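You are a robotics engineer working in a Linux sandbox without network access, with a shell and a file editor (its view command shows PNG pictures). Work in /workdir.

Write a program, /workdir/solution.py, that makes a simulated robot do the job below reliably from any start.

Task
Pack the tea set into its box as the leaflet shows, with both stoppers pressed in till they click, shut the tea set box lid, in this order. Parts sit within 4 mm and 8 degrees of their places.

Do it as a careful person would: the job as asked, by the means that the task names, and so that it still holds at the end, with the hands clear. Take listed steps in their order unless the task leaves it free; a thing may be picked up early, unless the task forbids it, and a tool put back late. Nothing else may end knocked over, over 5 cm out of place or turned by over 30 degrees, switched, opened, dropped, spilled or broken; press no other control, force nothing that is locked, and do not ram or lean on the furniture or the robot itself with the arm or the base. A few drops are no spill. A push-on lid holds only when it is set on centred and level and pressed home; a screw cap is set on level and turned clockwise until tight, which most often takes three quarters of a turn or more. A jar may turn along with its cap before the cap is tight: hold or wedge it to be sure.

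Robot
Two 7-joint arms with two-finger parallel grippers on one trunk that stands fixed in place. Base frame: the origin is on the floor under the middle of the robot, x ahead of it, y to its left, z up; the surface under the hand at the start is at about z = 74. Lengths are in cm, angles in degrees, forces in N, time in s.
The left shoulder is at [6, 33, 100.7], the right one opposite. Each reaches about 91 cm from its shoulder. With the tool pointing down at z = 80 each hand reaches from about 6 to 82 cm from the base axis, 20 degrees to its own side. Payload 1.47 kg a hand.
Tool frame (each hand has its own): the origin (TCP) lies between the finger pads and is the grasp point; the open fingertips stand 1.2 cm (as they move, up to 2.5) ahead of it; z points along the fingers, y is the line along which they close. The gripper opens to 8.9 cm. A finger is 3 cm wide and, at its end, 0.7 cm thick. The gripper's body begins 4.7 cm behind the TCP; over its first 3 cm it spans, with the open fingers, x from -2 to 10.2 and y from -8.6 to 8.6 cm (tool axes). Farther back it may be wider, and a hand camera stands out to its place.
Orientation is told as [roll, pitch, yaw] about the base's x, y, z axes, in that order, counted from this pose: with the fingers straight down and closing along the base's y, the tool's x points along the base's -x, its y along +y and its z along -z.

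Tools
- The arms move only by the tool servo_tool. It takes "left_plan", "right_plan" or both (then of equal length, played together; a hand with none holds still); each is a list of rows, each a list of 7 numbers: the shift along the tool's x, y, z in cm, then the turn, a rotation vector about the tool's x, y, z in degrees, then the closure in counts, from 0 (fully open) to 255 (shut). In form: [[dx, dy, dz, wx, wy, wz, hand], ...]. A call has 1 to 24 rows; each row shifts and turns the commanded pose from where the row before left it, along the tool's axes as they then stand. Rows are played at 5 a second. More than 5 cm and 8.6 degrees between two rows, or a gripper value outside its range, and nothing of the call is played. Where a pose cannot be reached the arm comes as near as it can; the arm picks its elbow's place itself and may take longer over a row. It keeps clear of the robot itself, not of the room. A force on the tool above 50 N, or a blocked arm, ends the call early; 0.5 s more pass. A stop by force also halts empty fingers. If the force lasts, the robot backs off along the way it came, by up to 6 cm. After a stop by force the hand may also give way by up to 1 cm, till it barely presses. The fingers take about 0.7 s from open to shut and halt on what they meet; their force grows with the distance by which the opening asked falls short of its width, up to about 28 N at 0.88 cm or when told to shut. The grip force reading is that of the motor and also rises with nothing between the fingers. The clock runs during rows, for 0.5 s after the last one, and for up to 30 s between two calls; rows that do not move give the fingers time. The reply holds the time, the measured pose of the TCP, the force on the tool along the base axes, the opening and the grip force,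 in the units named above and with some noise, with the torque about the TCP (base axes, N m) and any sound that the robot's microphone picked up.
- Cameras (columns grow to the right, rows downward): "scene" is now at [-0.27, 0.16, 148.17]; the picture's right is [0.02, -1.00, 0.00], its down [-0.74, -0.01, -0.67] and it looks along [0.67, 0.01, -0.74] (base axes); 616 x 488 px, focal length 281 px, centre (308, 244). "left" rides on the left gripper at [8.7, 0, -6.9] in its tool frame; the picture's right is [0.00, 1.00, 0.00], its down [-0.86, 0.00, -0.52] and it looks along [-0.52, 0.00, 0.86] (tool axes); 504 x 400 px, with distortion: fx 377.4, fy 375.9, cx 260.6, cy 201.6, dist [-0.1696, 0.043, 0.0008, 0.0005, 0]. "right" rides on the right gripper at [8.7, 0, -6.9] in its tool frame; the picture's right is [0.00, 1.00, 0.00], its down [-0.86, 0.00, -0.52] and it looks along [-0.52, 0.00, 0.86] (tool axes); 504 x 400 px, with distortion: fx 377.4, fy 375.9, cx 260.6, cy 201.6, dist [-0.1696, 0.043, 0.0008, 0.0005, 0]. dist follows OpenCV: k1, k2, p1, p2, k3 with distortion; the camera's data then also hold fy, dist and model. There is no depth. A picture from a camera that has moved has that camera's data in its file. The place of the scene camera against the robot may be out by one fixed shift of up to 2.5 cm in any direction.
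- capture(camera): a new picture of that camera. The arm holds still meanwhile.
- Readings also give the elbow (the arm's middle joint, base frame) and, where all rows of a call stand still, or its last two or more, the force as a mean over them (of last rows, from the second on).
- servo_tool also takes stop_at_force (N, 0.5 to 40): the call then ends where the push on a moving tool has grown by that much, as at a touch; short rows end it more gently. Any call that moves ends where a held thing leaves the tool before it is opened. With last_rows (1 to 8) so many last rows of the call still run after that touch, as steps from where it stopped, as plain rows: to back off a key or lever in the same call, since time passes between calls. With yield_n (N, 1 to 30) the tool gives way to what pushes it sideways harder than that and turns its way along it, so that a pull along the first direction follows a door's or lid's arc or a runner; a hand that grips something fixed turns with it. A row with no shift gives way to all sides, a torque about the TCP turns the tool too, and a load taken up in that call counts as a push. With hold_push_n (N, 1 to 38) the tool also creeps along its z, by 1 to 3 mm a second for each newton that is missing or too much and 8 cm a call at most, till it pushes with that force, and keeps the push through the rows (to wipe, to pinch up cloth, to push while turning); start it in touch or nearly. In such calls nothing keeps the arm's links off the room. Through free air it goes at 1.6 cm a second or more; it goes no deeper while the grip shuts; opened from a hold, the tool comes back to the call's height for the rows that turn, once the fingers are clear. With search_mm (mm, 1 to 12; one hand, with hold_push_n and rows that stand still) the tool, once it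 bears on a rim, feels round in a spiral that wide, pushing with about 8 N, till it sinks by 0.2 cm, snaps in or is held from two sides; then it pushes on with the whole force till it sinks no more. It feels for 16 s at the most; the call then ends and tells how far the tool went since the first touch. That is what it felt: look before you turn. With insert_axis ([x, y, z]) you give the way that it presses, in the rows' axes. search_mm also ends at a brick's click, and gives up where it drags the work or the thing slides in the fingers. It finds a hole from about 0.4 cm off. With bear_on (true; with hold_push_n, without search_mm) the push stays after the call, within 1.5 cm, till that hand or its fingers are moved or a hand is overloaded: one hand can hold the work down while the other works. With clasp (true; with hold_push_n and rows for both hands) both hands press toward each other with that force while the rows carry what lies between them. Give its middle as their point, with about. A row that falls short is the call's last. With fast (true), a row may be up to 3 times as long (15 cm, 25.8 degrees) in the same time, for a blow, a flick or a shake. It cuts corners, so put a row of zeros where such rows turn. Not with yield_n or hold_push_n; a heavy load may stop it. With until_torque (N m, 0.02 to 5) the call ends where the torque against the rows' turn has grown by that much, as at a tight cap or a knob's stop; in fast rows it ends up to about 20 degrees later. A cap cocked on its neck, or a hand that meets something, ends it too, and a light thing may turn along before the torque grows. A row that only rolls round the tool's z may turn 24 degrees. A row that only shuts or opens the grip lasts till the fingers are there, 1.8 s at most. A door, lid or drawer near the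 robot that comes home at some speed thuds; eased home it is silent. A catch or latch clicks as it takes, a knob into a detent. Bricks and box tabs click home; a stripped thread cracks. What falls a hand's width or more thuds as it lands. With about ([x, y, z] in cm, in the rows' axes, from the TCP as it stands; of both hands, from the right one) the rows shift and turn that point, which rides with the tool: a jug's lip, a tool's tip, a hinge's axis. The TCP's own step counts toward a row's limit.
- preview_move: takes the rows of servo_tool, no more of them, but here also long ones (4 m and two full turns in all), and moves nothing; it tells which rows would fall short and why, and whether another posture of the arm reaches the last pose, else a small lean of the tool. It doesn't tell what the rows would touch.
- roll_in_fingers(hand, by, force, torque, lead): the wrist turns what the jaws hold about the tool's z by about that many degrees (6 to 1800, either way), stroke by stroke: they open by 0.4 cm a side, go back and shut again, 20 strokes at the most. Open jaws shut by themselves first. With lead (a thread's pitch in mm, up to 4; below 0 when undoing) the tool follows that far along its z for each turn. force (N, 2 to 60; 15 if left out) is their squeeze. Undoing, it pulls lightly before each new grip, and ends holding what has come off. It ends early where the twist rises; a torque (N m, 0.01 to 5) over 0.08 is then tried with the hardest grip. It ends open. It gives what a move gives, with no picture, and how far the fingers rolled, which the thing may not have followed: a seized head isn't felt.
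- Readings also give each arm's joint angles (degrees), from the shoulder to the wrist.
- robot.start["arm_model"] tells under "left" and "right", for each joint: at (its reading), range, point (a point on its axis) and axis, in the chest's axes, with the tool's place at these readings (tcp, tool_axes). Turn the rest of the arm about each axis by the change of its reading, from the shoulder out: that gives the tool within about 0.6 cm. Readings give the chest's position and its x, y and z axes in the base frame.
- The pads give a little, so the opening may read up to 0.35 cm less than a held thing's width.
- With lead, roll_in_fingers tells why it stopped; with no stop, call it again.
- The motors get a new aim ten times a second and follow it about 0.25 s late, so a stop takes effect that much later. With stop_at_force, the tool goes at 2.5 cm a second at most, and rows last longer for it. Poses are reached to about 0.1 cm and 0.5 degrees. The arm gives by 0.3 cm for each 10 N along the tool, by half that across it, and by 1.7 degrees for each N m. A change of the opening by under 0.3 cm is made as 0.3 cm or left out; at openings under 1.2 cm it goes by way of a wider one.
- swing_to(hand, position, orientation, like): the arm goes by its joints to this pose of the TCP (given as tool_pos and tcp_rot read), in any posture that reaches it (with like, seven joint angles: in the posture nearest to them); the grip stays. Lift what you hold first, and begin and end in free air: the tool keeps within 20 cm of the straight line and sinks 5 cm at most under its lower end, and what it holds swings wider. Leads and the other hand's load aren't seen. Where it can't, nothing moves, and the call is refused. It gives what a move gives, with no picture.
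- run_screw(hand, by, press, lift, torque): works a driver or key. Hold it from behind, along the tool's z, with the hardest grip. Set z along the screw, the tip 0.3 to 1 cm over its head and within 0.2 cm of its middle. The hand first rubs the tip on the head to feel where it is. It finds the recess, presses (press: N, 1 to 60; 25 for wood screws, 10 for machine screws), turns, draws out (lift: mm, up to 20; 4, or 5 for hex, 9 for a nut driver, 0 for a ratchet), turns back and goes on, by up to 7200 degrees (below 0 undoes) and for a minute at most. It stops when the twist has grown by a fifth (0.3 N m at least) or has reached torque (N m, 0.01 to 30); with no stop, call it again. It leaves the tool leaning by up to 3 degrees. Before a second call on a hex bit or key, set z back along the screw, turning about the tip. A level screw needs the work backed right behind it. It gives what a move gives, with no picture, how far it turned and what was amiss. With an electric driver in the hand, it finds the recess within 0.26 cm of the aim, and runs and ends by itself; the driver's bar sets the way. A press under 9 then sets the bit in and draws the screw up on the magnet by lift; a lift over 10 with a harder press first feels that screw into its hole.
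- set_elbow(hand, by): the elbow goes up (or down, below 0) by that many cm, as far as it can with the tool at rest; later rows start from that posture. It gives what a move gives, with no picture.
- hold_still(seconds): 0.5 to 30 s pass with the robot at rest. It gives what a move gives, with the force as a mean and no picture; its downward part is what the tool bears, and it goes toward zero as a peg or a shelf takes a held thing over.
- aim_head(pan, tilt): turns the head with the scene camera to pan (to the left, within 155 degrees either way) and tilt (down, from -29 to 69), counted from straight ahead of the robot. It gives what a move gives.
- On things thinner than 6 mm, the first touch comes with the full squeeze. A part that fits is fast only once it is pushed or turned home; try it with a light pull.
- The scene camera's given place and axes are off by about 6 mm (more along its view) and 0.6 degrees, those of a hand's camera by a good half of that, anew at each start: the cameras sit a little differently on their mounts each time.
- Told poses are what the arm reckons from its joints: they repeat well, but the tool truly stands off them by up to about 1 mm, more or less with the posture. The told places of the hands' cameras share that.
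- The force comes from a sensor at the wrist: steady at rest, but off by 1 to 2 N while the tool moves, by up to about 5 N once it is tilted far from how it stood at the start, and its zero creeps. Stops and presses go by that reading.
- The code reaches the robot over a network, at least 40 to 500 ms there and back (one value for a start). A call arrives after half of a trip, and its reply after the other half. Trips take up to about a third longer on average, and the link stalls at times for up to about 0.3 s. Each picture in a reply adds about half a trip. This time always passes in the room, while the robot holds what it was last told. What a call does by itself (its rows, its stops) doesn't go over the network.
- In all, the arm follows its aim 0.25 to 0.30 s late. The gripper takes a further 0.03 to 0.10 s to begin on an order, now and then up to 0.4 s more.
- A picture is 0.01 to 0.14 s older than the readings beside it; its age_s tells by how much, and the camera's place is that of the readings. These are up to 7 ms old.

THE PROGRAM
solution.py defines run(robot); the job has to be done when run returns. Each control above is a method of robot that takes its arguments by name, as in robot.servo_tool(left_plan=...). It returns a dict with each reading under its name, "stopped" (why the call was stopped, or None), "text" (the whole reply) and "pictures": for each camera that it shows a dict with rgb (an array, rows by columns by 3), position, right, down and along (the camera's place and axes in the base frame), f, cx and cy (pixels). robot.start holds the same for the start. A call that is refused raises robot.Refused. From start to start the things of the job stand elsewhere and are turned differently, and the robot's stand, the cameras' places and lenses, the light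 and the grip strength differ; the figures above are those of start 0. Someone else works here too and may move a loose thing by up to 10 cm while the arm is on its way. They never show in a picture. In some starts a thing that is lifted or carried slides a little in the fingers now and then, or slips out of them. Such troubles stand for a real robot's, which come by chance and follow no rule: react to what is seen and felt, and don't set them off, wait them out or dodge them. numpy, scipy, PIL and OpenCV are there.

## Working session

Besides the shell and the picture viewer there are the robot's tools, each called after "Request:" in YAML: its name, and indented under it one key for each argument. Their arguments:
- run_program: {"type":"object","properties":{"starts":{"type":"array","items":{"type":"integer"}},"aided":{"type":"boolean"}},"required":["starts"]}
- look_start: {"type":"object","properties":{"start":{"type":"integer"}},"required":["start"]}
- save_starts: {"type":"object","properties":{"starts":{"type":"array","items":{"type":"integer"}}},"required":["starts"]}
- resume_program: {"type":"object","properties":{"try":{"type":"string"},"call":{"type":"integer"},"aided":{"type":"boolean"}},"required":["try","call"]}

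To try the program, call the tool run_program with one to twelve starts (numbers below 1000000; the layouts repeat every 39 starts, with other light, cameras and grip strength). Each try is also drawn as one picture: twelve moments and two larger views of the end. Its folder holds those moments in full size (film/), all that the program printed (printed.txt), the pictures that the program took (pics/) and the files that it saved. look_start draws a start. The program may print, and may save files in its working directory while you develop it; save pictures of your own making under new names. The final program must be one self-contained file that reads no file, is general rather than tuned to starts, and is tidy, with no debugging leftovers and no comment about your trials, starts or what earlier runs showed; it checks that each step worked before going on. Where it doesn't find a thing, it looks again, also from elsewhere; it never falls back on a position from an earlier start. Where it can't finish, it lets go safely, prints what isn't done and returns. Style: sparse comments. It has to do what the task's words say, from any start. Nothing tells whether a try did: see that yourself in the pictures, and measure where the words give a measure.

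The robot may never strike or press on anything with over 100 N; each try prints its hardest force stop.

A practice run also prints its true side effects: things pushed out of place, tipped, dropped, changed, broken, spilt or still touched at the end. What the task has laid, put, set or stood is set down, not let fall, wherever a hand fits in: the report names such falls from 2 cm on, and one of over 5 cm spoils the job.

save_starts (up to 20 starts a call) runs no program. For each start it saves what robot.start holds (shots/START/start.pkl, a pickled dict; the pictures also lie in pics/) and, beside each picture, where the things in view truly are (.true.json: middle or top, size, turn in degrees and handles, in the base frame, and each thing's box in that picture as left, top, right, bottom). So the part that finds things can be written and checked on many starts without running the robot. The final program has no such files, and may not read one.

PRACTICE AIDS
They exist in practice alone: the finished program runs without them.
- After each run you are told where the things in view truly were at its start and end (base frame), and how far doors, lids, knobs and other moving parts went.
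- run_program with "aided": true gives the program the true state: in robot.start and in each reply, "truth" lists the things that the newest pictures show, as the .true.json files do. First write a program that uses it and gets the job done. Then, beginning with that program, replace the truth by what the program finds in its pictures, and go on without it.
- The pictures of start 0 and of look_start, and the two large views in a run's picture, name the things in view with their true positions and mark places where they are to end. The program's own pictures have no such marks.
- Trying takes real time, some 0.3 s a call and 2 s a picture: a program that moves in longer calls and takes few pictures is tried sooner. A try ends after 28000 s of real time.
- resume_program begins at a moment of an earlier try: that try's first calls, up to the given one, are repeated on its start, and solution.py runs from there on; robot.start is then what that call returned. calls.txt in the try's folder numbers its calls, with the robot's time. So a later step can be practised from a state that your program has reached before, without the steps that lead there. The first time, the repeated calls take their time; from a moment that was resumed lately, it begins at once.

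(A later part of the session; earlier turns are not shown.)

```bash
cd /workdir/dev; cat > lay2.py <<'E'
import pickle,glob,numpy as np,collections
from lay import things
need={'celadon pot':1,'celadon pot lid':1,'celadon pitcher':1,'celadon strainer':1,'small caddy':2,'celadon cup':6,'clay tea pet':1,'clay lid rest':1,'bamboo scoop':1,'caddy stopper':2}
def layout(s):
    T=things(s)
    for s2 in (s+39,s+78):
        if glob.glob(f'/workdir/shots/{s2}'): T+=things(s2)
    for f in glob.glob(f'/workdir/runs/01[0-4]_start{s}/log.pkl'):
        for o in pickle.load(open(f,'rb'))[0]: T+=o[4]
    out=[]
    for t in T:
        if 'size' in t and not any(o['name']==t['name'] and np.hypot(*np.subtract(o['centre'],t['centre'])[:2])<1 for o in out): out.append(t)
    return out
if __name__=='__main__':
    names=set()
    for s in range(39):
        T=layout(s);c=collections.Counter(t['name'] for t in T);names|=set(c)
        print(s,T[0]['centre'][0],[(k[-7:],v-c[k]) for k,v in need.items() if c[k]!=v],end=' | ')
    print(names)
E
python3 lay2.py; python3 mk.py 010_start27 3 1 1:9
```

```text
0 56.5 [('stopper', 1)] | 1 45.1 [('stopper', 2)] | 2 46.8 [('stopper', 2)] | 3 70.0 [('stopper', 2)] | 4 66.1 [('stopper', 2)] | 5 63.7 [('stopper', 2)] | 6 55.0 [('stopper', 2)] | 7 59.7 [('stopper', 2)] | 8 61.1 [('pot lid', 1), ('stopper', 1)] | 9 57.5 [('stopper', 2)] | 10 51.8 [('tea pet', 1), ('stopper', 1)] | 11 65.5 [('stopper', 2)] | 12 54.8 [('pot lid', 1), ('l caddy', 1)] | 13 58.4 [('stopper', 2)] | 14 60.0 [('stopper', 2)] | 15 71.9 [('tea pet', 1), ('stopper', 1)] | 16 50.0 [('stopper', 2)] | 17 59.1 [('stopper', 2)] | 18 69.5 [('stopper', 2)] | 19 58.6 [('pitcher', 1), ('don cup', 1)] | 20 56.2 [('stopper', 2)] | 21 46.8 [('don cup', 1), ('stopper', 1)] | 22 45.8 [('stopper',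 2)] | 23 45.4 [('pitcher', 1), ('don cup', 1)] | 24 62.7 [('stopper', 2)] | 25 60.0 [('stopper', 2)] | 26 72.0 [('stopper', 2)] | 27 43.8 [('stopper', 1)] | 28 45.9 [('stopper', 2)] | 29 50.0 [('stopper', 2)] | 30 58.1 [('stopper', 2)] | 31 60.9 [('don pot', 1), ('pot lid', 1), ('stopper', 1)] | 32 55.0 [('pot lid', 1), ('stopper', 1)] | 33 63.2 [('trainer', 1), ('stopper', 1)] | 34 50.7 [('don cup', 1), ('stopper', 1)] | 35 50.3 [('stopper', 2)] | 36 60.0 [('stopper', 2)] | 37 69.0 [('stopper', 2)] | 38 58.8 [('stopper', 2)] | {'celadon pot', 'bamboo scoop', 'caddy stopper', 'clay lid rest', 'clay tea pet', 'celadon strainer', 'celadon cup', 'tea set box', 'small caddy', 'celadon pitcher', 'celadon pot lid'}
9
```

View /workdir/dev/v.png

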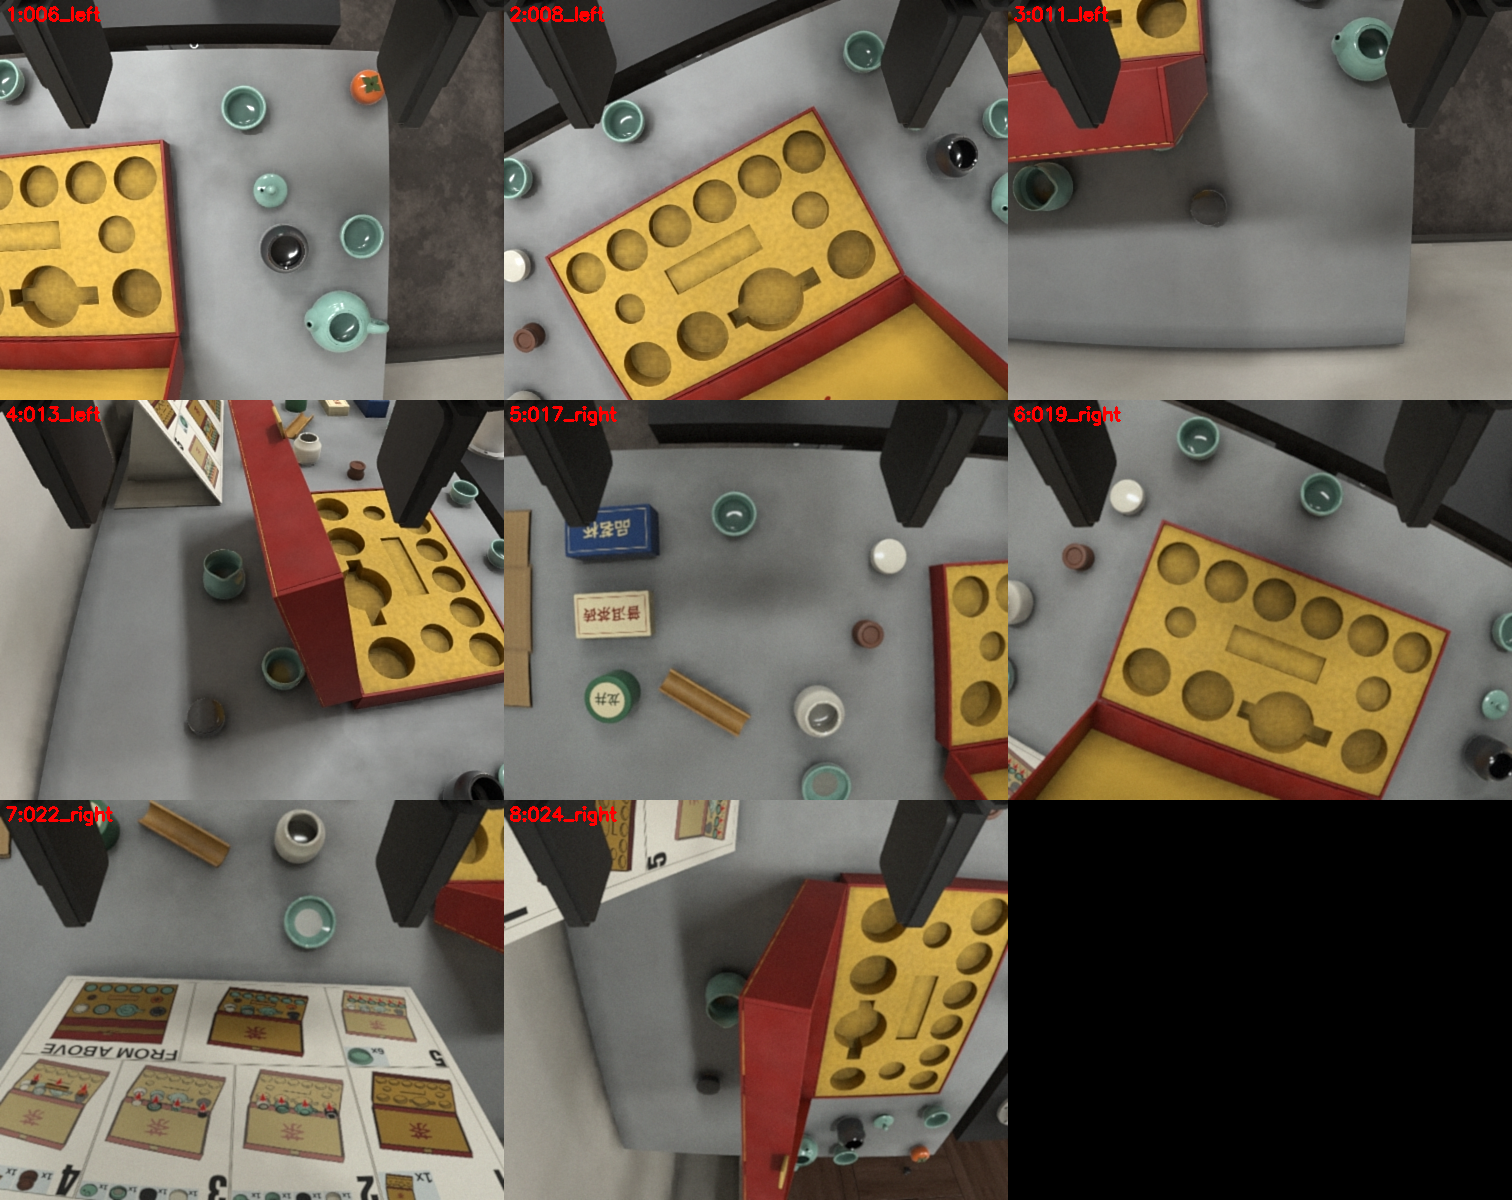

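```bash
cd /workdir; sed -i "s/pic('scene','scene')/pic('scene','scene'); robot.aim_head(pan=140,tilt=0); robot.capture(camera='scene'); robot.capture(camera='left'); robot.capture(camera='right')/; s/^        sw(h,\[28,48\*sg,112\],180+10\*sg,10)/        sw(h,[28,48*sg,112],180+10*sg,10); robot.capture(camera=h)/; s/    print(\[o\[0\] for o in out\])//" solution.py; tail -8 solution.py
```

```text
            for v in (34,30,26,22):
                cam=c+32*su*U+v*V+[0,0,42]; d=c+22*V-cam
                if cam[0]>82 or cam[1]*sg<-5 or done: continue
                al=np.degrees(np.arctan2(np.hypot(*d[:2]),-d[2]));az=np.degrees(np.arctan2(d[1],d[0]))
                done=look(h,cam,az,31-al,'behind') or look(h,cam,az+180,31+al,'behind')
        sw(h,[28,48*sg,112],180+10*sg,10); robot.capture(camera=h)
    pickle.dump((out,{k:v for k,v in robot.start.items() if k!='pictures'}),open('log.pkl','wb'))
```

Request:
run_program:
  starts: [8,10,12,15,19,21,23,31,32,33,34,25]
  aided: true

```text
start 8: the program ran to its end; ended at 33 s after 25 calls; force stops 0; side effects: none; picture: runs/011_start8/film.png
truly, at the start (base frame, cm): tea set box middle [61.1, -1.0, 75.8], turned 6.0 degrees; celadon pot middle [56.9, 33.2, 76.4], turned -99.0 degrees; celadon pitcher middle [63.9, -21.7, 76.6], turned 15.0 degrees; celadon strainer middle [34.8, -33.1, 75.2], turned 40.0 degrees; small caddy middle [47.4, 31.4, 76.5], turned -106.0 degrees; small caddy middle [32.4, -21.9, 76.5], turned 118.0 degrees; celadon cup middle [41.0, 19.6, 75.5], turned 104.0 degrees; celadon cup middle [37.5, 33.1, 75.5], turned 85.0 degrees; celadon cup middle [30.0, 16.5, 75.5], turned 128.0 degrees; celadon cup middle [43.8, -23.3, 75.5], turned 97.0 degrees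; celadon cup middle [44.8, -34.2, 75.5], turned 16.0 degrees; celadon cup middle [35.6, -13.0, 75.5], turned 103.0 degrees; clay tea pet middle [30.6, 31.1, 75.4], turned -88.0 degrees; clay lid rest middle [55.3, -32.8, 75.3], turned -55.0 degrees; bamboo scoop middle [62.9, -43.2, 74.7], turned -73.0 degrees; caddy stopper middle [50.4, 22.7, 75.1], turned -5.0 degrees
truly, at the end (base frame, cm): celadon strainer middle [34.8, -33.1, 75.2], turned 40.0 degrees; small caddy middle [47.4, 31.4, 76.5], turned -106.0 degrees; small caddy middle [32.4, -21.9, 76.5], turned 118.0 degrees; celadon cup middle [41.0, 19.6, 75.5], turned 104.0 degrees; celadon cup middle [37.5, 33.1, 75.5], turned 85.0 degrees; celadon cup middle [30.0, 16.5, 75.5], turned 128.0 degrees; celadon cup middle [43.8, -23.3, 75.5], turned 97.0 degrees; celadon cup middle [44.8, -34.2, 75.5], turned 16.0 degrees; celadon cup middle [35.6, -13.0, 75.5], turned 103.0 degrees; clay tea pet middle [30.6, 31.1, 75.4], turned -88.0 degrees; caddy stopper middle [37.1, -41.2, 75.1], turned -15.0 degrees; cup box middle [35.5, -59.5, 76.2], turned -87.0 degrees; tea brick middle [45.0, -59.5, 75.3], turned -87.0 degrees
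truly, parts that move: tea set box lid turns from 0 (shut) to 108 (open) degrees: 108 at the start, 108 to 108 on the way, 108 at the end

start 10: the program ran to its end; ended at 32 s after 25 calls; force stops 0; side effects: none; picture: runs/011_start10/film.png
truly, at the start (base frame, cm): tea set box middle [51.8, 8.2, 75.8], turned -91.0 degrees; celadon pot middle [66.0, 42.2, 76.4], turned -90.0 degrees; celadon pot lid middle [55.6, 35.1, 75.4], turned 72.0 degrees; celadon pitcher middle [64.2, -16.9, 76.6], turned 23.0 degrees; celadon strainer middle [61.0, -30.3, 75.2], turned 63.0 degrees; small caddy middle [81.2, 39.2, 76.5], turned 156.0 degrees; small caddy middle [58.6, -40.0, 76.5], turned 7.0 degrees; celadon cup middle [48.6, 33.2, 75.5], turned 86.0 degrees; celadon cup middle [57.6, 46.4, 75.5], turned 107.0 degrees; celadon cup middle [40.0, 35.2, 75.5], turned 169.0 degrees; celadon cup middle [50.1, -17.3, 75.5], turned 73.0 degrees; celadon cup middle [42.0, -26.9, 75.5], turned -68.0 degrees; celadon cup middle [40.9, -18.7, 75.5], turned 8.0 degrees; clay lid rest middle [52.5, -32.7, 75.3], turned 48.0 degrees; bamboo scoop middle [74.2, -15.0, 74.7], turned 85.0 degrees; caddy stopper middle [66.1, 31.2, 75.1], turned 87.0 degrees
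truly, at the end (base frame, cm): tea set box middle [51.8, 8.2, 75.8], turned -91.0 degrees; celadon cup middle [40.0, 35.2, 75.5], turned 169.0 degrees; celadon cup middle [42.0, -26.9, 75.5], turned -68.0 degrees; celadon cup middle [40.9, -18.7, 75.5], turned 8.0 degrees; cup box middle [45.5, -49.5, 76.2], turned -87.0 degrees
truly, parts that move: tea set box lid turns from 0 (shut) to 108 (open) degrees: 108 at the start, 108 to 108 on the way, 108 at the end

start 12: the program ran to its end; ended at 39 s after 23 calls; force stops 0; side effects: none; picture: runs/011_start12/film.png
truly, at the start (base frame, cm): tea set box middle [54.8, -5.7, 75.8], turned -91.0 degrees; celadon pot middle [67.3, 28.3, 76.4], turned 92.0 degrees; celadon pitcher middle [70.6, -48.8, 76.6], turned 6.0 degrees; celadon strainer middle [63.3, -38.9, 75.2], turned -108.0 degrees; small caddy middle [49.7, -38.8, 76.5], turned 112.0 degrees; celadon cup middle [53.6, 22.9, 75.5], turned 157.0 degrees; celadon cup middle [37.9, -4.5, 75.5], turned -124.0 degrees; celadon cup middle [40.4, 22.3, 75.5], turned 177.0 degrees; celadon cup middle [51.3, -53.7, 75.5], turned 14.0 degrees; celadon cup middle [39.6, -47.7, 75.5], turned 127.0 degrees; celadon cup middle [50.4, -30.1, 75.5], turned 88.0 degrees; clay tea pet middle [39.3, 11.2, 75.4], turned -176.0 degrees; clay lid rest middle [40.7, -36.2, 75.3], turned -156.0 degrees; bamboo scoop middle [73.0, -35.5, 74.7], turned -93.0 degrees; caddy stopper middle [40.5, 33.7, 75.1], turned 21.0 degrees; caddy stopper middle [62.1, -49.9, 75.1], turned 42.0 degrees
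truly, at the end (base frame, cm): tea set box middle [54.8, -5.7, 75.8], turned -91.0 degrees; celadon cup middle [40.4, 22.3, 75.5], turned 177.0 degrees; celadon cup middle [39.6, -47.7, 75.5], turned 127.0 degrees; clay lid rest middle [40.7, -36.2, 75.3], turned -156.0 degrees; caddy stopper middle [40.5, 33.7, 75.1], turned 21.0 degrees; cup box middle [45.5, -64.5, 76.2], turned -87.0 degrees
truly, parts that move: tea set box lid turns from 0 (shut) to 108 (open) degrees: 108 at the start, 108 to 108 on the way, 108 at the end

start 15: the program ran to its end; ended at 33 s after 25 calls; force stops 0; side effects: none; picture: runs/011_start15/film.png
truly, at the start (base frame, cm): tea set box middle [71.9, 11.3, 75.8], turned 1.0 degrees; celadon pot middle [60.8, 35.7, 76.4], turned 95.0 degrees; celadon pot lid middle [46.4, 14.5, 75.4], turned -75.0 degrees; celadon pitcher middle [41.0, -35.7, 76.6], turned -74.0 degrees; celadon strainer middle [62.1, -34.7, 75.2], turned 93.0 degrees; small caddy middle [44.4, 37.3, 76.5], turned 51.0 degrees; small caddy middle [59.8, -45.4, 76.5], turned -51.0 degrees; celadon cup middle [36.7, 8.9, 75.5], turned 135.0 degrees; celadon cup middle [35.7, 40.5, 75.5], turned -112.0 degrees; celadon cup middle [34.6, 32.7, 75.5], turned -9.0 degrees; celadon cup middle [49.6, -6.3, 75.5], turned -54.0 degrees; celadon cup middle [45.4, -24.7, 75.5], turned 138.0 degrees; celadon cup middle [36.9, -25.1, 75.5], turned 81.0 degrees; clay lid rest middle [34.3, -17.2, 75.3], turned -112.0 degrees; bamboo scoop middle [68.7, -11.2, 74.7], turned 43.0 degrees; caddy stopper middle [42.9, 21.4, 75.1], turned -24.0 degrees
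truly, at the end (base frame, cm): celadon pitcher middle [41.0, -35.7, 76.6], turned -74.0 degrees; small caddy middle [44.4, 37.3, 76.5], turned 51.0 degrees; celadon cup middle [35.7, 40.5, 75.5], turned -112.0 degrees; celadon cup middle [34.6, 32.7, 75.5], turned -9.0 degrees; celadon cup middle [45.4, -24.7, 75.5], turned 138.0 degrees; celadon cup middle [36.9, -25.1, 75.5], turned 81.0 degrees; clay lid rest middle [34.3, -17.2, 75.3], turned -112.0 degrees; caddy stopper middle [42.9, 21.4, 75.1], turned -24.0 degrees; cup box middle [40.5, -54.5, 76.2], turned -87.0 degrees
truly, parts that move: tea set box lid turns from 0 (shut) to 108 (open) degrees: 108 at the start, 108 to 108 on the way, 108 at the end

start 19: the program ran to its end; ended at 42 s after 25 calls; force stops 0; side effects: none; picture: runs/011_start19/film.png
truly, at the start (base frame, cm): tea set box middle [58.6, 5.0, 75.8], turned 175.0 degrees; celadon pot middle [68.5, 27.2, 76.4], turned 50.0 degrees; celadon pot lid middle [35.1, 17.6, 75.4], turned -36.0 degrees; celadon strainer middle [70.1, -27.4, 75.2], turned 69.0 degrees; small caddy middle [50.5, 37.5, 76.5], turned -88.0 degrees; small caddy middle [45.7, -37.8, 76.5], turned -17.0 degrees; celadon cup middle [42.8, 25.4, 75.5], turned 105.0 degrees; celadon cup middle [36.4, 34.7, 75.5], turned -114.0 degrees; celadon cup middle [57.1, 27.4, 75.5], turned 142.0 degrees; celadon cup middle [43.2, -20.7, 75.5], turned 32.0 degrees; celadon cup middle [35.4, -17.1, 75.5], turned -90.0 degrees; clay tea pet middle [46.6, 44.7, 75.4], turned 7.0 degrees; clay lid rest middle [42.8, -11.7, 75.3], turned 135.0 degrees; bamboo scoop middle [58.2, -37.6, 74.7], turned 144.0 degrees; caddy stopper middle [39.9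, 45.1, 75.1], turned -156.0 degrees; caddy stopper middle [35.5, -32.8, 75.1], turned 64.0 degrees
truly, at the end (base frame, cm): tea set box middle [58.6, 5.0, 75.8], turned 175.0 degrees; celadon pot lid middle [35.1, 17.6, 75.4], turned -36.0 degrees; small caddy middle [45.7, -37.8, 76.5], turned -17.0 degrees; celadon cup middle [42.8, 25.4, 75.5], turned 105.0 degrees; celadon cup middle [36.4, 34.7, 75.5], turned -114.0 degrees; celadon cup middle [43.2, -20.7, 75.5], turned 32.0 degrees; celadon cup middle [35.4, -17.1, 75.5], turned -90.0 degrees; clay tea pet middle [46.6, 44.7, 75.4], turned 7.0 degrees; caddy stopper middle [39.9, 45.1, 75.1], turned -156.0 degrees; caddy stopper middle [35.5, -32.8, 75.1], turned 64.0 degrees; cup box middle [40.5, -54.5, 76.2], turned -87.0 degrees
truly, parts that move: tea set box lid turns from 0 (shut) to 108 (open) degrees: 108 at the start, 108 to 108 on the way, 108 at the end

start 21: the program ran to its end; ended at 43 s after 27 calls; force stops 0; side effects: none; picture: runs/011_start21/film.png
truly, at the start (base frame, cm): tea set box middle [46.8, 7.6, 75.8], turned -88.0 degrees; celadon pot middle [68.0, 38.8, 76.4], turned -157.0 degrees; celadon pot lid middle [49.0, 34.3, 75.4], turned 96.0 degrees; celadon pitcher middle [64.1, -17.7, 76.6], turned 35.0 degrees; celadon strainer middle [60.5, -27.2, 75.2], turned 103.0 degrees; small caddy middle [25.7, 24.1, 76.5], turned 61.0 degrees; small caddy middle [58.0, -39.8, 76.5], turned 117.0 degrees; celadon cup middle [56.4, 32.6, 75.5], turned 164.0 degrees; celadon cup middle [28.5, -4.0, 75.5], turned -64.0 degrees; celadon cup middle [44.2, -31.4, 75.5], turned -65.0 degrees; celadon cup middle [30.3, -39.2, 75.5], turned 47.0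 degrees; celadon cup middle [51.3, -19.8, 75.5], turned 112.0 degrees; clay tea pet middle [32.9, 32.9, 75.4], turned -65.0 degrees; clay lid rest middle [42.8, -21.9, 75.3], turned 81.0 degrees; bamboo scoop middle [44.7, -40.1, 74.7], turned 16.0 degrees; caddy stopper middle [42.8, 43.2, 75.1], turned 92.0 degrees
truly, at the end (base frame, cm): tea set box middle [46.8, 7.6, 75.8], turned -88.0 degrees; celadon pot lid middle [49.0, 34.3, 75.4], turned 96.0 degrees; small caddy middle [25.7, 24.1, 76.5], turned 61.0 degrees; celadon cup middle [44.2, -31.4, 75.5], turned -65.0 degrees; celadon cup middle [30.3, -39.2, 75.5], turned 47.0 degrees; celadon cup middle [51.3, -19.8, 75.5], turned 112.0 degrees; clay tea pet middle [32.9, 32.9, 75.4], turned -65.0 degrees; clay lid rest middle [42.8, -21.9, 75.3], turned 81.0 degrees; bamboo scoop middle [44.7, -40.1, 74.7], turned 16.0 degrees; caddy stopper middle [42.8, 43.2, 75.1], turned 92.0 degrees; caddy stopper middle [31.5, -22.1, 75.1], turned 62.0 degrees; cup box middle [35.5, -54.5, 76.2], turned -87.0 degrees; tea brick middle [45.0, -54.5, 75.3], turned -87.0 degrees
truly, parts that move: tea set box lid turns from 0 (shut) to 108 (open) degrees: 108 at the start, 108 to 108 on the way, 108 at the end

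start 23: the program ran to its end; ended at 34 s after 27 calls; force stops 0; side effects: none; picture: runs/011_start23/film.png
truly, at the start (base frame, cm): tea set box middle [45.4, 9.2, 75.8], turned -89.0 degrees; celadon pot middle [65.2, 44.0, 76.4], turned -42.0 degrees; celadon pot lid middle [41.8, 44.2, 75.4], turned -95.0 degrees; celadon strainer middle [39.0, -38.5, 75.2], turned 82.0 degrees; small caddy middle [51.3, 41.1, 76.5], turned 87.0 degrees; small caddy middle [65.0, -10.1, 76.5], turned 15.0 degrees; celadon cup middle [40.7, 35.4, 75.5], turned -80.0 degrees; celadon cup middle [28.8, 30.3, 75.5], turned 153.0 degrees; celadon cup middle [29.6, -2.2, 75.5], turned -2.0 degrees; celadon cup middle [41.8, -17.7, 75.5], turned 69.0 degrees; celadon cup middle [51.5, -35.2, 75.5], turned -92.0 degrees; clay tea pet middle [32.8, 47.9, 75.4], turned -165.0 degrees; clay lid rest middle [40.9, -26.7, 75.3], turned 114.0 degrees; bamboo scoop middle [56.1, -27.6, 74.7], turned -168.0 degrees; caddy stopper middle [28.1, 20.0, 75.1], turned -46.0 degrees; caddy stopper middle [53.7, -17.7, 75.1], turned -75.0 degrees
truly, at the end (base frame, cm): tea set box middle [45.4, 9.2, 75.8], turned -89.0 degrees; celadon pot lid middle [41.8, 44.2, 75.4], turned -95.0 degrees; celadon strainer middle [39.0, -38.5, 75.2], turned 82.0 degrees; celadon cup middle [40.7, 35.4, 75.5], turned -80.0 degrees; celadon cup middle [28.8, 30.3, 75.5], turned 153.0 degrees; celadon cup middle [41.8, -17.7, 75.5], turned 69.0 degrees; clay tea pet middle [32.8, 47.9, 75.4], turned -165.0 degrees; clay lid rest middle [40.9, -26.7, 75.3], turned 114.0 degrees; caddy stopper middle [28.1, 20.0, 75.1], turned -46.0 degrees; cup box middle [35.5, -49.5, 76.2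], turned -87.0 degrees; tea brick middle [45.0, -49.5, 75.3], turned -87.0 degrees; brown carton left bottom flap middle [35.8, -68.0, 74.8], turned to 0.0 degrees (shut 90.0, open 0.0); brown carton front bottom flap middle [35.4, -71.0, 74.2], turned to 0.0 degrees (shut 90.0, open 0.0)
truly, parts that move: tea set box lid turns from 0 (shut) to 108 (open) degrees: 108 at the start, 108 to 108 on the way, 108 at the end; brown carton left bottom flap turns from 90 (shut) to 0 (open) degrees: 0 at the start, 0 to 0 on the way, 0 at the end; brown carton front bottom flap turns from 90 (shut) to 0 (open) degrees: 0 at the start, 0 to 0 on the way, 0 at the end

start 31: the program ran to its end; ended at 33 s after 25 calls; force stops 0; side effects: none; picture: runs/011_start31/film.png
truly, at the start (base frame, cm): tea set box middle [60.9, 14.5, 75.8], turned -6.0 degrees; celadon pitcher middle [33.8, -5.5, 76.6], turned 0.0 degrees; celadon strainer middle [54.8, -15.0, 75.2], turned -15.0 degrees; small caddy middle [40.5, 37.5, 76.5], turned 166.0 degrees; small caddy middle [51.8, -26.4, 76.5], turned -74.0 degrees; celadon cup middle [33.8, 12.1, 75.5], turned 24.0 degrees; celadon cup middle [34.5, 22.6, 75.5], turned 100.0 degrees; celadon cup middle [30.7, 38.6, 75.5], turned 154.0 degrees; celadon cup middle [41.8, -33.6, 75.5], turned 101.0 degrees; celadon cup middle [37.9, -18.8, 75.5], turned -5.0 degrees; celadon cup middle [44.8, -9.4, 75.5], turned -20.0 degrees; clay tea pet middle [51.7, 48.7, 75.4], turned 80.0 degrees; clay lid rest middle [34.0, -30.0, 75.3], turned -113.0 degrees; bamboo scoop middle [66.9, -10.8, 74.7], turned -102.0 degrees; caddy stopper middle [64.9, -26.8, 75.1], turned -134.0 degrees; tea set box lid middle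 [62.8, 32.3, 87.3], turned to 108.0 degrees (shut 0.0, open 108.0)
truly, at the end (base frame, cm): tea set box middle [60.9, 14.5, 75.8], turned -6.0 degrees; small caddy middle [40.5, 37.5, 76.5], turned 166.0 degrees; celadon cup middle [33.8, 12.1, 75.5], turned 24.0 degrees; celadon cup middle [34.5, 22.6, 75.5], turned 100.0 degrees; celadon cup middle [30.7, 38.6, 75.5], turned 154.0 degrees; celadon cup middle [41.8, -33.6, 75.5], turned 101.0 degrees; celadon cup middle [37.9, -18.8, 75.5], turned -5.0 degrees; clay lid rest middle [34.0, -30.0, 75.3], turned -113.0 degrees; tea set box lid middle [62.8, 32.3, 87.3], turned to 108.0 degrees (shut 0.0, open 108.0); cup box middle [40.5, -44.5, 76.2], turned -87.0 degrees; brown carton left bottom flap middle [40.8, -63.0, 74.8], turned to 0.0 degrees (shut 90.0, open 0.0); brown carton front bottom flap middle [40.4, -66.0, 74.2], turned to 0.0 degrees (shut 90.0, open 0.0)
truly, parts that move: tea set box lid turns from 0 (shut) to 108 (open) degrees: 108 at the start, 108 to 108 on the way, 108 at the end; brown carton left bottom flap turns from 90 (shut) to 0 (open) degrees: 0 at the start, 0 to 0 on the way, 0 at the end; brown carton front bottom flap turns from 90 (shut) to 0 (open) degrees: 0 at the start, 0 to 0 on the way, 0 at the end

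start 32: the program ran to its end; ended at 30 s after 23 calls; force stops 0; side effects: none; picture: runs/011_start32/film.png
truly, at the start (base frame, cm): tea set box middle [55.0, 9.0, 75.8], turned -90.0 degrees; celadon pot middle [61.9, 41.3, 76.4], turned -69.0 degrees; celadon pitcher middle [73.8, -10.8, 76.6], turned 75.0 degrees; celadon strainer middle [73.3, -23.1, 75.2], turned 70.0 degrees; small caddy middle [38.9, 48.1, 76.5], turned -34.0 degrees; small caddy middle [42.5, -15.0, 76.5], turned -31.0 degrees; celadon cup middle [79.6, 39.1, 75.5], turned -129.0 degrees; celadon cup middle [52.1, 42.6, 75.5], turned 103.0 degrees; celadon cup middle [37.8, 22.1, 75.5], turned -37.0 degrees; celadon cup middle [35.9, -33.5, 75.5], turned 115.0 degrees; celadon cup middle [63.5, -17.3, 75.5], turned -167.0 degrees; celadon cup middle [56.8, -31.8, 75.5], turned 41.0 degrees; clay tea pet middle [40.2, 38.3, 75.4], turned 72.0 degrees; clay lid rest middle [45.7, -31.5, 75.3], turned -91.0 degrees; bamboo scoop middle [69.3, -31.0, 74.7], turned 9.0 degrees; caddy stopper middle [50.0, 35.5, 75.1], turned -98.0 degrees
truly, at the end (base frame, cm): tea set box middle [55.0, 9.0, 75.8], turned -90.0 degrees; small caddy middle [38.9, 48.1, 76.5], turned -34.0 degrees; small caddy middle [42.5, -15.0, 76.5], turned -31.0 degrees; celadon cup middle [37.8, 22.1, 75.5], turned -37.0 degrees; celadon cup middle [35.9, -33.5, 75.5], turned 115.0 degrees; clay tea pet middle [40.2, 38.3, 75.4], turned 72.0 degrees; clay lid rest middle [45.7, -31.5, 75.3], turned -91.0 degrees; cup box middle [45.5, -49.5, 76.2], turned -87.0 degrees
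truly, parts that move: tea set box lid turns from 0 (shut) to 108 (open) degrees: 108 at the start, 108 to 108 on the way, 108 at the end

start 33: the program ran to its end; ended at 34 s after 23 calls; force stops 0; side effects: none; picture: runs/011_start33/film.png
truly, at the start (base frame, cm): tea set box middle [63.2, -2.1, 75.8], turned -95.0 degrees; celadon pot middle [79.6, 27.5, 76.4], turned -106.0 degrees; celadon pot lid middle [55.4, 21.9, 75.4], turned 14.0 degrees; celadon pitcher middle [47.5, -40.0, 76.6], turned -131.0 degrees; small caddy middle [70.1, 32.3, 76.5], turned -7.0 degrees; small caddy middle [64.8, -34.2, 76.5], turned 126.0 degrees; celadon cup middle [44.9, 27.7, 75.5], turned -71.0 degrees; celadon cup middle [56.2, 32.6, 75.5], turned -46.0 degrees; celadon cup middle [41.5, 15.4, 75.5], turned -148.0 degrees; celadon cup middle [62.9, -43.3, 75.5], turned 22.0 degrees; celadon cup middle [44.7, -21.9, 75.5], turned -15.0 degrees; celadon cup middle [52.0, -49.4, 75.5], turned 154.0 degrees; clay tea pet middle [62.9, 24.6, 75.4], turned 120.0 degrees; clay lid rest middle [64.9, -55.1, 75.3], turned 86.0 degrees; bamboo scoop middle [75.1, -50.8, 74.7], turned -143.0 degrees; caddy stopper middle [45.5, -5.1, 75.1], turned 151.0 degrees
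truly, at the end (base frame, cm): celadon pitcher middle [47.5, -40.0, 76.6], turned -131.0 degrees; celadon cup middle [44.9, 27.7, 75.5], turned -71.0 degrees; celadon cup middle [41.5, 15.4, 75.5], turned -148.0 degrees; celadon cup middle [44.7, -21.9, 75.5], turned -15.0 degrees; caddy stopper middle [42.4, -51.3, 75.1], turned 127.0 degrees
truly, parts that move: tea set box lid turns from 0 (shut) to 108 (open) degrees: 108 at the start, 108 to 108 on the way, 108 at the end

start 34: the program ran to its end; ended at 30 s after 25 calls; force stops 0; side effects: none; picture: runs/011_start34/film.png
truly, at the start (base frame, cm): tea set box middle [50.7, 14.1, 75.8], turned -90.0 degrees; celadon pot middle [67.1, 47.3, 76.4], turned 100.0 degrees; celadon pot lid middle [54.3, 38.7, 75.4], turned -106.0 degrees; celadon pitcher middle [62.6, -31.4, 76.6], turned -29.0 degrees; celadon strainer middle [37.9, -32.3, 75.2], turned -98.0 degrees; small caddy middle [38.3, 52.5, 76.5], turned -161.0 degrees; small caddy middle [70.9, -14.3, 76.5], turned -86.0 degrees; celadon cup middle [45.2, 38.4, 75.5], turned -162.0 degrees; celadon cup middle [33.8, 10.9, 75.5], turned -57.0 degrees; celadon cup middle [42.7, -10.4, 75.5], turned -146.0 degrees; celadon cup middle [59.2, -20.0, 75.5], turned 52.0 degrees; celadon cup middle [33.6, 1.8, 75.5], turned -166.0 degrees; clay tea pet middle [53.0, 54.4, 75.4], turned -99.0 degrees; clay lid rest middle [34.9, -23.7, 75.3], turned -150.0 degrees; bamboo scoop middle [48.3, -32.6, 74.7], turned -75.0 degrees; caddy stopper middle [61.6, -11.5, 75.1], turned 10.0 degrees
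truly, at the end (base frame, cm): tea set box middle [50.7, 14.1, 75.8], turned -90.0 degrees; celadon strainer middle [37.9, -32.3, 75.2], turned -98.0 degrees; small caddy middle [38.3, 52.5, 76.5], turned -161.0 degrees; celadon cup middle [45.2, 38.4, 75.5], turned -162.0 degrees; celadon cup middle [33.8, 10.9, 75.5], turned -57.0 degrees; clay lid rest middle [34.9, -23.7, 75.3], turned -150.0 degrees; bamboo scoop middle [48.3, -32.6, 74.7], turned -75.0 degrees; cup box middle [40.5, -44.5, 76.2], turned -87.0 degrees; brown carton left bottom flap middle [40.8, -63.0, 74.8], turned to 0.0 degrees (shut 90.0, open 0.0); brown carton front bottom flap middle [40.4, -66.0, 74.2], turned to 0.0 degrees (shut 90.0, open 0.0)
truly, parts that move: tea set box lid turns from 0 (shut) to 108 (open) degrees: 108 at the start, 108 to 108 on the way, 108 at the end; brown carton left bottom flap turns from 90 (shut) to 0 (open) degrees: 0 at the start, 0 to 0 on the way, 0 at the end; brown carton front bottom flap turns from 90 (shut) to 0 (open) degrees: 0 at the start, 0 to 0 on the way, 0 at the end

start 25: the program ran to its end; ended at 28 s after 23 calls; force stops 0; side effects: none; picture: runs/011_start25/film.png
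truly, at the start (base frame, cm): tea set box middle [60.0, 4.0, 75.8], turned -90.0 degrees; celadon pot middle [86.0, 34.2, 76.4], turned -166.0 degrees; celadon pot lid middle [52.8, 41.2, 75.4], turned -78.0 degrees; celadon pitcher middle [50.2, -23.4, 76.6], turned -149.0 degrees; celadon strainer middle [62.7, -25.0, 75.2], turned 20.0 degrees; small caddy middle [42.8, 14.6, 76.5], turned -8.0 degrees; small caddy middle [47.0, -41.6, 76.5], turned 118.0 degrees; celadon cup middle [56.7, 27.8, 75.5], turned 43.0 degrees; celadon cup middle [72.6, 37.7, 75.5], turned 9.0 degrees; celadon cup middle [43.1, 38.6, 75.5], turned -51.0 degrees; celadon cup middle [80.8, -17.7, 75.5], turned -84.0 degrees; celadon cup middle [73.3, -40.0, 75.5], turned 0.0 degrees; celadon cup middle [64.5, -34.5, 75.5], turned -168.0 degrees; clay tea pet middle [59.2, 40.0, 75.4], turned 164.0 degrees; clay lid rest middle [57.8, -36.9, 75.3], turned 74.0 degrees; bamboo scoop middle [88.2, -11.7, 74.7], turned 90.0 degrees
truly, at the end (base frame, cm): tea set box middle [60.0, 4.0, 75.8], turned -90.0 degrees; celadon pitcher middle [50.2, -23.4, 76.6], turned -149.0 degrees; small caddy middle [42.8, 14.6, 76.5], turned -8.0 degrees; small caddy middle [47.0, -41.6, 76.5], turned 118.0 degrees; celadon cup middle [43.1, 38.6, 75.5], turned -51.0 degrees; caddy stopper middle [45.1, 29.9, 75.1], turned -22.0 degrees
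truly, parts that move: tea set box lid turns from 0 (shut) to 108 (open) degrees: 108 at the start, 108 to 108 on the way, 108 at the end
```

```bash
cd /workdir/dev; cat > lay3.py <<'E'
from lay2 import *
seen={}
for s in range(39):
    T=layout(s);b=T[0];a=np.radians(b['yaw']);c=collections.Counter(t['name'] for t in T)
    miss=[(k[-7:],v-c[k]) for k,v in need.items() if c[k]!=v]
    beh=[]
    for t in T[1:]:
        if t['name'] not in need: seen[t['name']]=(t['size'],t.get('tilt'));continue
        d=np.subtract(t['centre'],b['centre']);u=d[0]*np.cos(a)+d[1]*np.sin(a);v=-d[0]*np.sin(a)+d[1]*np.cos(a)
        if v>13 and abs(u)<22: beh.append('%s u%.0f v%.1f (%.0f,%.0f)'%(t['name'][-7:],u,v,*t['centre'][:2]))
    if beh or (miss and glob.glob(f'/workdir/runs/01[01]_start{s}')): print(s,b['centre'][:2],b['yaw'],beh,miss if glob.glob(f'/workdir/runs/01[01]_start{s}') else '')
print(seen)
E
python3 lay3.py
```

```text
0 [56.5, 5.6] -88.0 ['pot lid u-14 v21.7 (78,20)'] [('stopper', 1)]
7 [59.7, 6.1] 91.0 ['l caddy u-21 v16.7 (43,-15)', 'don cup u0 v19.3 (40,6)', 'don cup u20 v18.2 (41,25)', 'don cup u-12 v26.0 (34,-6)'] [('stopper', 2)]
8 [61.1, -1.0] 6.0 ['don pot u-1 v34.5 (57,33)', 'l caddy u-10 v33.7 (47,31)', 'don cup u-18 v22.6 (41,20)', 'don cup u-20 v36.4 (38,33)', 'stopper u-8 v24.7 (50,23)', 'pot lid u6 v19.4 (65,19)'] []
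9 [57.5, 14.1] -84.0 ['don cup u-18 v24.0 (80,35)'] 
10 [51.8, 8.2] -91.0 ['tea pet u-15 v22.2 (74,22)'] []
12 [54.8, -5.7] -91.0 ['l caddy u-15 v26.3 (81,9)'] [('pot lid', 1)]
14 [60.0, 14.0] -90.0 ['don pot u-18 v21.3 (81,32)'] 
15 [71.9, 11.3] 1.0 ['don pot u-11 v24.6 (61,36)', 'tea pet u1 v19.0 (72,30)'] []
16 [50.0, -1.0] -90.0 ['pitcher u19 v20.6 (71,-20)'] 
19 [58.6, 5.0] 175.0 ['trainer u-14 v31.3 (70,-27)', 'l caddy u9 v43.8 (46,-38)', 'don cup u13 v26.9 (43,-21)', 'don cup u21 v24.0 (35,-17)', 'id rest u14 v18.0 (43,-12)', 'o scoop u-3 v42.5 (58,-38)', 'stopper u20 v39.7 (36,-33)', 'pitcher u-5 v19.8 (62,-15)', 'don cup u4 v19.4 (53,-14)'] []
20 [56.2, 6.4] -175.0 ['pitcher u2 v25.1 (56,-19)', 'trainer u-7 v33.1 (66,-26)', 'l caddy u19 v41.7 (41,-37)', 'don cup u3 v40.4 (57,-34)', 'don cup u14 v34.3 (45,-29)', 'don cup u15 v24.9 (43,-20)', 'id rest u-7 v47.6 (67,-40)', 'o scoop u-16 v30.3 (75,-22)'] 
21 [46.8, 7.6] -88.0 ['don cup u-12 v26.8 (73,21)'] []
22 [45.8, -6.7] -89.0 ['pot lid u-18 v18.5 (64,12)', 'don cup u-21 v27.7 (73,15)'] 
23 [45.4, 9.2] -89.0 ['l caddy u20 v19.3 (65,-10)', 'pitcher u-2 v23.9 (69,12)', 'don cup u-18 v23.1 (68,27)'] []
25 [60.0, 4.0] -90.0 ['don cup u22 v20.8 (81,-18)', 'o scoop u16 v28.2 (88,-12)'] []
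27 [43.8, 7.7] -86.0 ['pitcher u2 v24.5 (68,7)', 'don cup u-13 v18.9 (62,22)'] [('stopper', 1)]
31 [60.9, 14.5] -6.0 ['tea pet u-13 v33.1 (52,49)', 'don pot u2 v34.3 (66,48)', 'pot lid u-11 v17.8 (52,33)', 'stopper u2 v22.2 (65,36)'] []
32 [55.0, 9.0] -90.0 ['pitcher u20 v18.8 (74,-11)', 'pot lid u-16 v16.2 (71,26)'] []
33 [63.2, -2.1] -95.0 ['trainer u15 v19.8 (82,-19)'] []
34 [50.7, 14.1] -90.0 ['don cup u-13 v25.2 (76,27)'] [('stopper', 1)]
35 [50.3, 13.2] -92.0 ['don pot u-19 v25.0 (76,31)'] 
36 [60.0, 14.0] -90.0 ['pot lid u-19 v24.8 (85,33)'] 
38 [58.8, -8.5] -89.0 ['pot lid u-20 v16.8 (75,12)'] 
{'cup box': ([10.0, 5.4, 4.4], 0), 'tea brick': ([9.0, 5.2, 2.6], 0), 'leaflet': ([42.0, 19.3, 26.5], 0), 'sample tin': ([5.5, 5.5, 4.4], 0)}
```

```bash
cd /workdir; cat dev/k0.py dev/lib0.py dev/exp_common.py > solution.py; cat >> solution.py <<'E'
def extra(r): return [l for l in r['text'].split('\n') if not l.startswith(('left','right','chest','head','clock'))]
def run(robot):
    global print
    import builtins
    b=B(robot); K={h:Kin(robot.start,h) for h in ('left','right')}
    P=builtins.print; print=lambda *a:None
    swing(b,K,'right',[35,-45,115],180); swing(b,K,'left',[35,35,115],180)
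    robot.aim_head(pan=140,tilt=0); robot.capture(camera='scene');robot.capture(camera='left')
    h='right';xy=[33,-17];R=swing(b,K,h,[*xy,90],180)
    z=74+1.15+2.42
    b.move(h,[*xy,82],R,grip=CNT(6.5));b.move(h,[*xy,z],R,step=1,stop_at_force=5);b.move(h,[*xy,z],R,grip=CNT(3));P(b.st['right_opening'])
    b.move(h,[*xy,86],R);xy=[51.2,-25.5];b.move(h,[*xy,86],R);b.move(h,[*xy,z+5.0],R);cap(b,h,'x')
    for i in range(16):
        b.st=robot.servo_tool(right_plan=[[0,0,.12,0,0,0,b.grip[h]]]+[[0,0,0,0,0,0,b.grip[h]]]*2)
        P('%.2f'%(b.st['right_tool_pos'][2]-z),b.st['right_wrist_force'],extra(b.st))
        if b.st['right_wrist_force'][2]>30: break
    b.move(h,b.pose(h)[0],R,grip=CNT(6.5));b.move(h,[*xy,88],R);cap(b,h,'x');P([(t['name'],t['centre'],t['tilt']) for t in b.st2['truth'] if 'size' in t and ('stopper' in t['name'] or 'caddy' in t['name'])])
    b.move(h,[*xy,104],R,grip=0)
    h='left';hinge=np.array([55.0,8.5,77.7]);v=np.array([np.cos(np.radians(4)),np.sin(np.radians(4)),0]);Z=np.array([0,0,1.])
    def pt(a,rho,n): 
        a=np.radians(a);return hinge+rho*(-np.cos(a)*v+np.sin(a)*Z)+n*(np.sin(a)*v+np.cos(a)*Z)
    def state():
        robot.capture(camera='left');r=b.cap('right');return [t['now'] for t in r['truth'] if 'now' in t and 'tea' in t['name']]
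    swing(b,K,'right',[50,-25,106],90,-40)
    R=swing(b,K,h,pt(108,22.4,7)+[0,0,8],184,0)
    b.move(h,b.pose(h)[0],R,grip=255)
    tip=np.array([0,0,2.45])
    def at(a): return pt(a,20.8,4.5)+v*(1.6+(1.6*np.sin(np.radians(a-90)) if a>90 else 0))+tip
    b.move(h,at(114),R,step=1,stop_at_force=4);P(state())
    a=112
    for a1 in (97,85,70,55,40,25,12,3,-1):
        F=[]
        for a in np.linspace(a,a1,5)[1:]:
            b.move(h,at(a),R,step=.5,stop_at_force=12);F.append(b.st['left_wrist_force']+extra(b.st))
        s0=state();b.move(h,at(a+7),R);robot.hold_still(seconds=2)
        P(a1,F[1::2],s0,state())
    b.move(h,b.pose(h)[0]+[0,0,10],R)
E
```

```text
(no output)
```

Request:
run_program:
  starts: [27]
  aided: true

```text
start 27: the program ran to its end; ended at 154 s after 131 calls; force stops 1, the hardest at 52 N; side effects: none; picture: runs/012_start27/film.png
truly, at the start (base frame, cm): tea set box middle [43.8, 7.7, 75.8], turned -86.0 degrees; celadon pot middle [52.6, 45.9, 76.4], turned -97.0 degrees; celadon pot lid middle [37.1, 37.2, 75.4], turned -90.0 degrees; celadon strainer middle [60.9, -24.2, 75.2], turned 178.0 degrees; small caddy middle [43.7, 38.5, 76.5], turned 178.0 degrees; small caddy middle [51.2, -25.5, 76.5], turned -152.0 degrees; celadon cup middle [42.5, 47.6, 75.5], turned 67.0 degrees; celadon cup middle [27.6, 34.0, 75.5], turned -33.0 degrees; celadon cup middle [23.2, 4.2, 75.5], turned -115.0 degrees; celadon cup middle [28.4, -35.4, 75.5], turned -35.0 degrees; celadon cup middle [23.1, -12.0, 75.5], turned -171.0 degrees; clay tea pet middle [24.7, 49.0, 75.4], turned 146.0 degrees; clay lid rest middle [42.3, -19.6, 75.3], turned -112.0 degrees; bamboo scoop middle [50.5, -38.8, 74.7],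 turned -121.0 degrees; caddy stopper middle [33.0, -17.0, 75.1], turned 103.0 degrees; tea set box lid middle [61.7, 9.0, 87.3], turned to 108.0 degrees (shut 0.0, open 108.0)
truly, at the end (base frame, cm): tea set box middle [42.0, 6.0, 75.8], turned -91.0 degrees; celadon pot middle [52.6, 45.9, 76.4], turned -97.0 degrees; celadon pot lid middle [37.1, 37.2, 75.4], turned -90.0 degrees; celadon pitcher middle [68.4, 7.3, 76.6], turned -91.0 degrees; small caddy middle [43.7, 38.5, 76.5], turned 178.0 degrees; celadon cup middle [42.5, 47.6, 75.5], turned 67.0 degrees; celadon cup middle [27.6, 34.0, 75.5], turned -33.0 degrees; celadon cup middle [23.2, 4.2, 75.5], turned -115.0 degrees; celadon cup middle [23.1, -12.0, 75.5], turned -171.0 degrees; clay tea pet middle [24.7, 49.0, 75.4], turned 146.0 degrees; tea set box lid middle [60.0, 5.8, 87.3], turned to 108.0 degrees (shut 0.0, open 108.0); leaflet middle [77.5, -32.6, 87.3], turned -92.0 degrees
truly, parts that move: tea set box lid turns from 0 (shut) to 108 (open) degrees: 108 at the start, 95.6 to 108 on the way, 108 at the end
4.0
4.91 [-0.1, 0.3, 0.0] []
4.80 [-0.3, 0.2, -0.1] []
4.71 [-0.3, 0.4, -0.2] []
4.47 [-0.1, 0.0, -0.1] []
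4.39 [0.0, 0.2, -0.1] []
4.35 [-0.2, -0.2, 1.7] []
4.32 [-0.3, 0.0, 2.7] []
4.29 [-1.3, -0.2, 4.7] []
4.27 [-1.9, -0.4, 6.6] []
4.26 [-2.1, -1.1, 8.4] []
4.17 [-2.7, -1.0, 10.2] ['heard: snap']
4.16 [-3.8, -1.4, 12.3] []
4.16 [-4.6, -1.6, 14.2] []
4.16 [-4.3, -0.7, 15.6] []
4.15 [-5.0, -0.9, 17.3] []
4.15 [-4.9, -1.2, 20.2] []
[('small caddy', [43.7, 38.5, 76.5], 0), ('small caddy', [51.4, -25.4, 76.5], 0), ('caddy stopper', [51.4, -25.4, 79.3], 0)]
[108.0]
97 [[-1.0, -0.8, 2.4, "stopped in row 7 (left hand): the force on the tool changed by as much as was asked; the commanded pose now lies on the row's line, as far along as the tool got"], [0.2, -0.4, 0.2, "stopped in row 5 (left hand): the force on the tool changed by as much as was asked; the commanded pose now lies on the row's line, as far along as the tool got"]] [108.0] [108.0]
85 [[7.6, 1.9, 22.1], [9.7, 6.0, 41.5]] [95.6] [108.0]
70 [[0.1, 0.0, 0.0, 'stops so far: 1, the hardest at 52 N'], [0.3, -0.1, 0.1, 'stops so far: 1, the hardest at 52 N']] [108.0] [108.0]
55 [[0.2, 0.1, 0.0, 'stops so far: 1, the hardest at 52 N'], [0.0, -0.1, 0.1, 'stops so far: 1, the hardest at 52 N']] [108.0] [108.0]
40 [[0.1, 0.0, -0.1, 'stops so far: 1, the hardest at 52 N'], [0.0, 0.0, -0.2, 'stops so far: 1, the hardest at 52 N']] [108.0] [108.0]
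25 [[-0.1, -0.3, 0.4, 'stops so far: 1, the hardest at 52 N'], [0.2, 0.1, 0.6, 'stops so far: 1, the hardest at 52 N']] [108.0] [108.0]
12 [[0.1, -0.3, 0.0, 'stops so far: 1, the hardest at 52 N'], [0.1, 0.0, 0.2, 'stops so far: 1, the hardest at 52 N']] [108.0] [108.0]
3 [[-0.2, -0.2, -0.1, 'stops so far: 1, the hardest at 52 N'], [0.1, -0.1, -0.1, 'stops so far: 1, the hardest at 52 N']] [108.0] [108.0]
-1 [[0.0, -0.1, -0.1, 'stops so far: 1, the hardest at 52 N'], [-0.1, -0.1, 0.1, 'stops so far: 1, the hardest at 52 N']] [108.0] [108.0]
```

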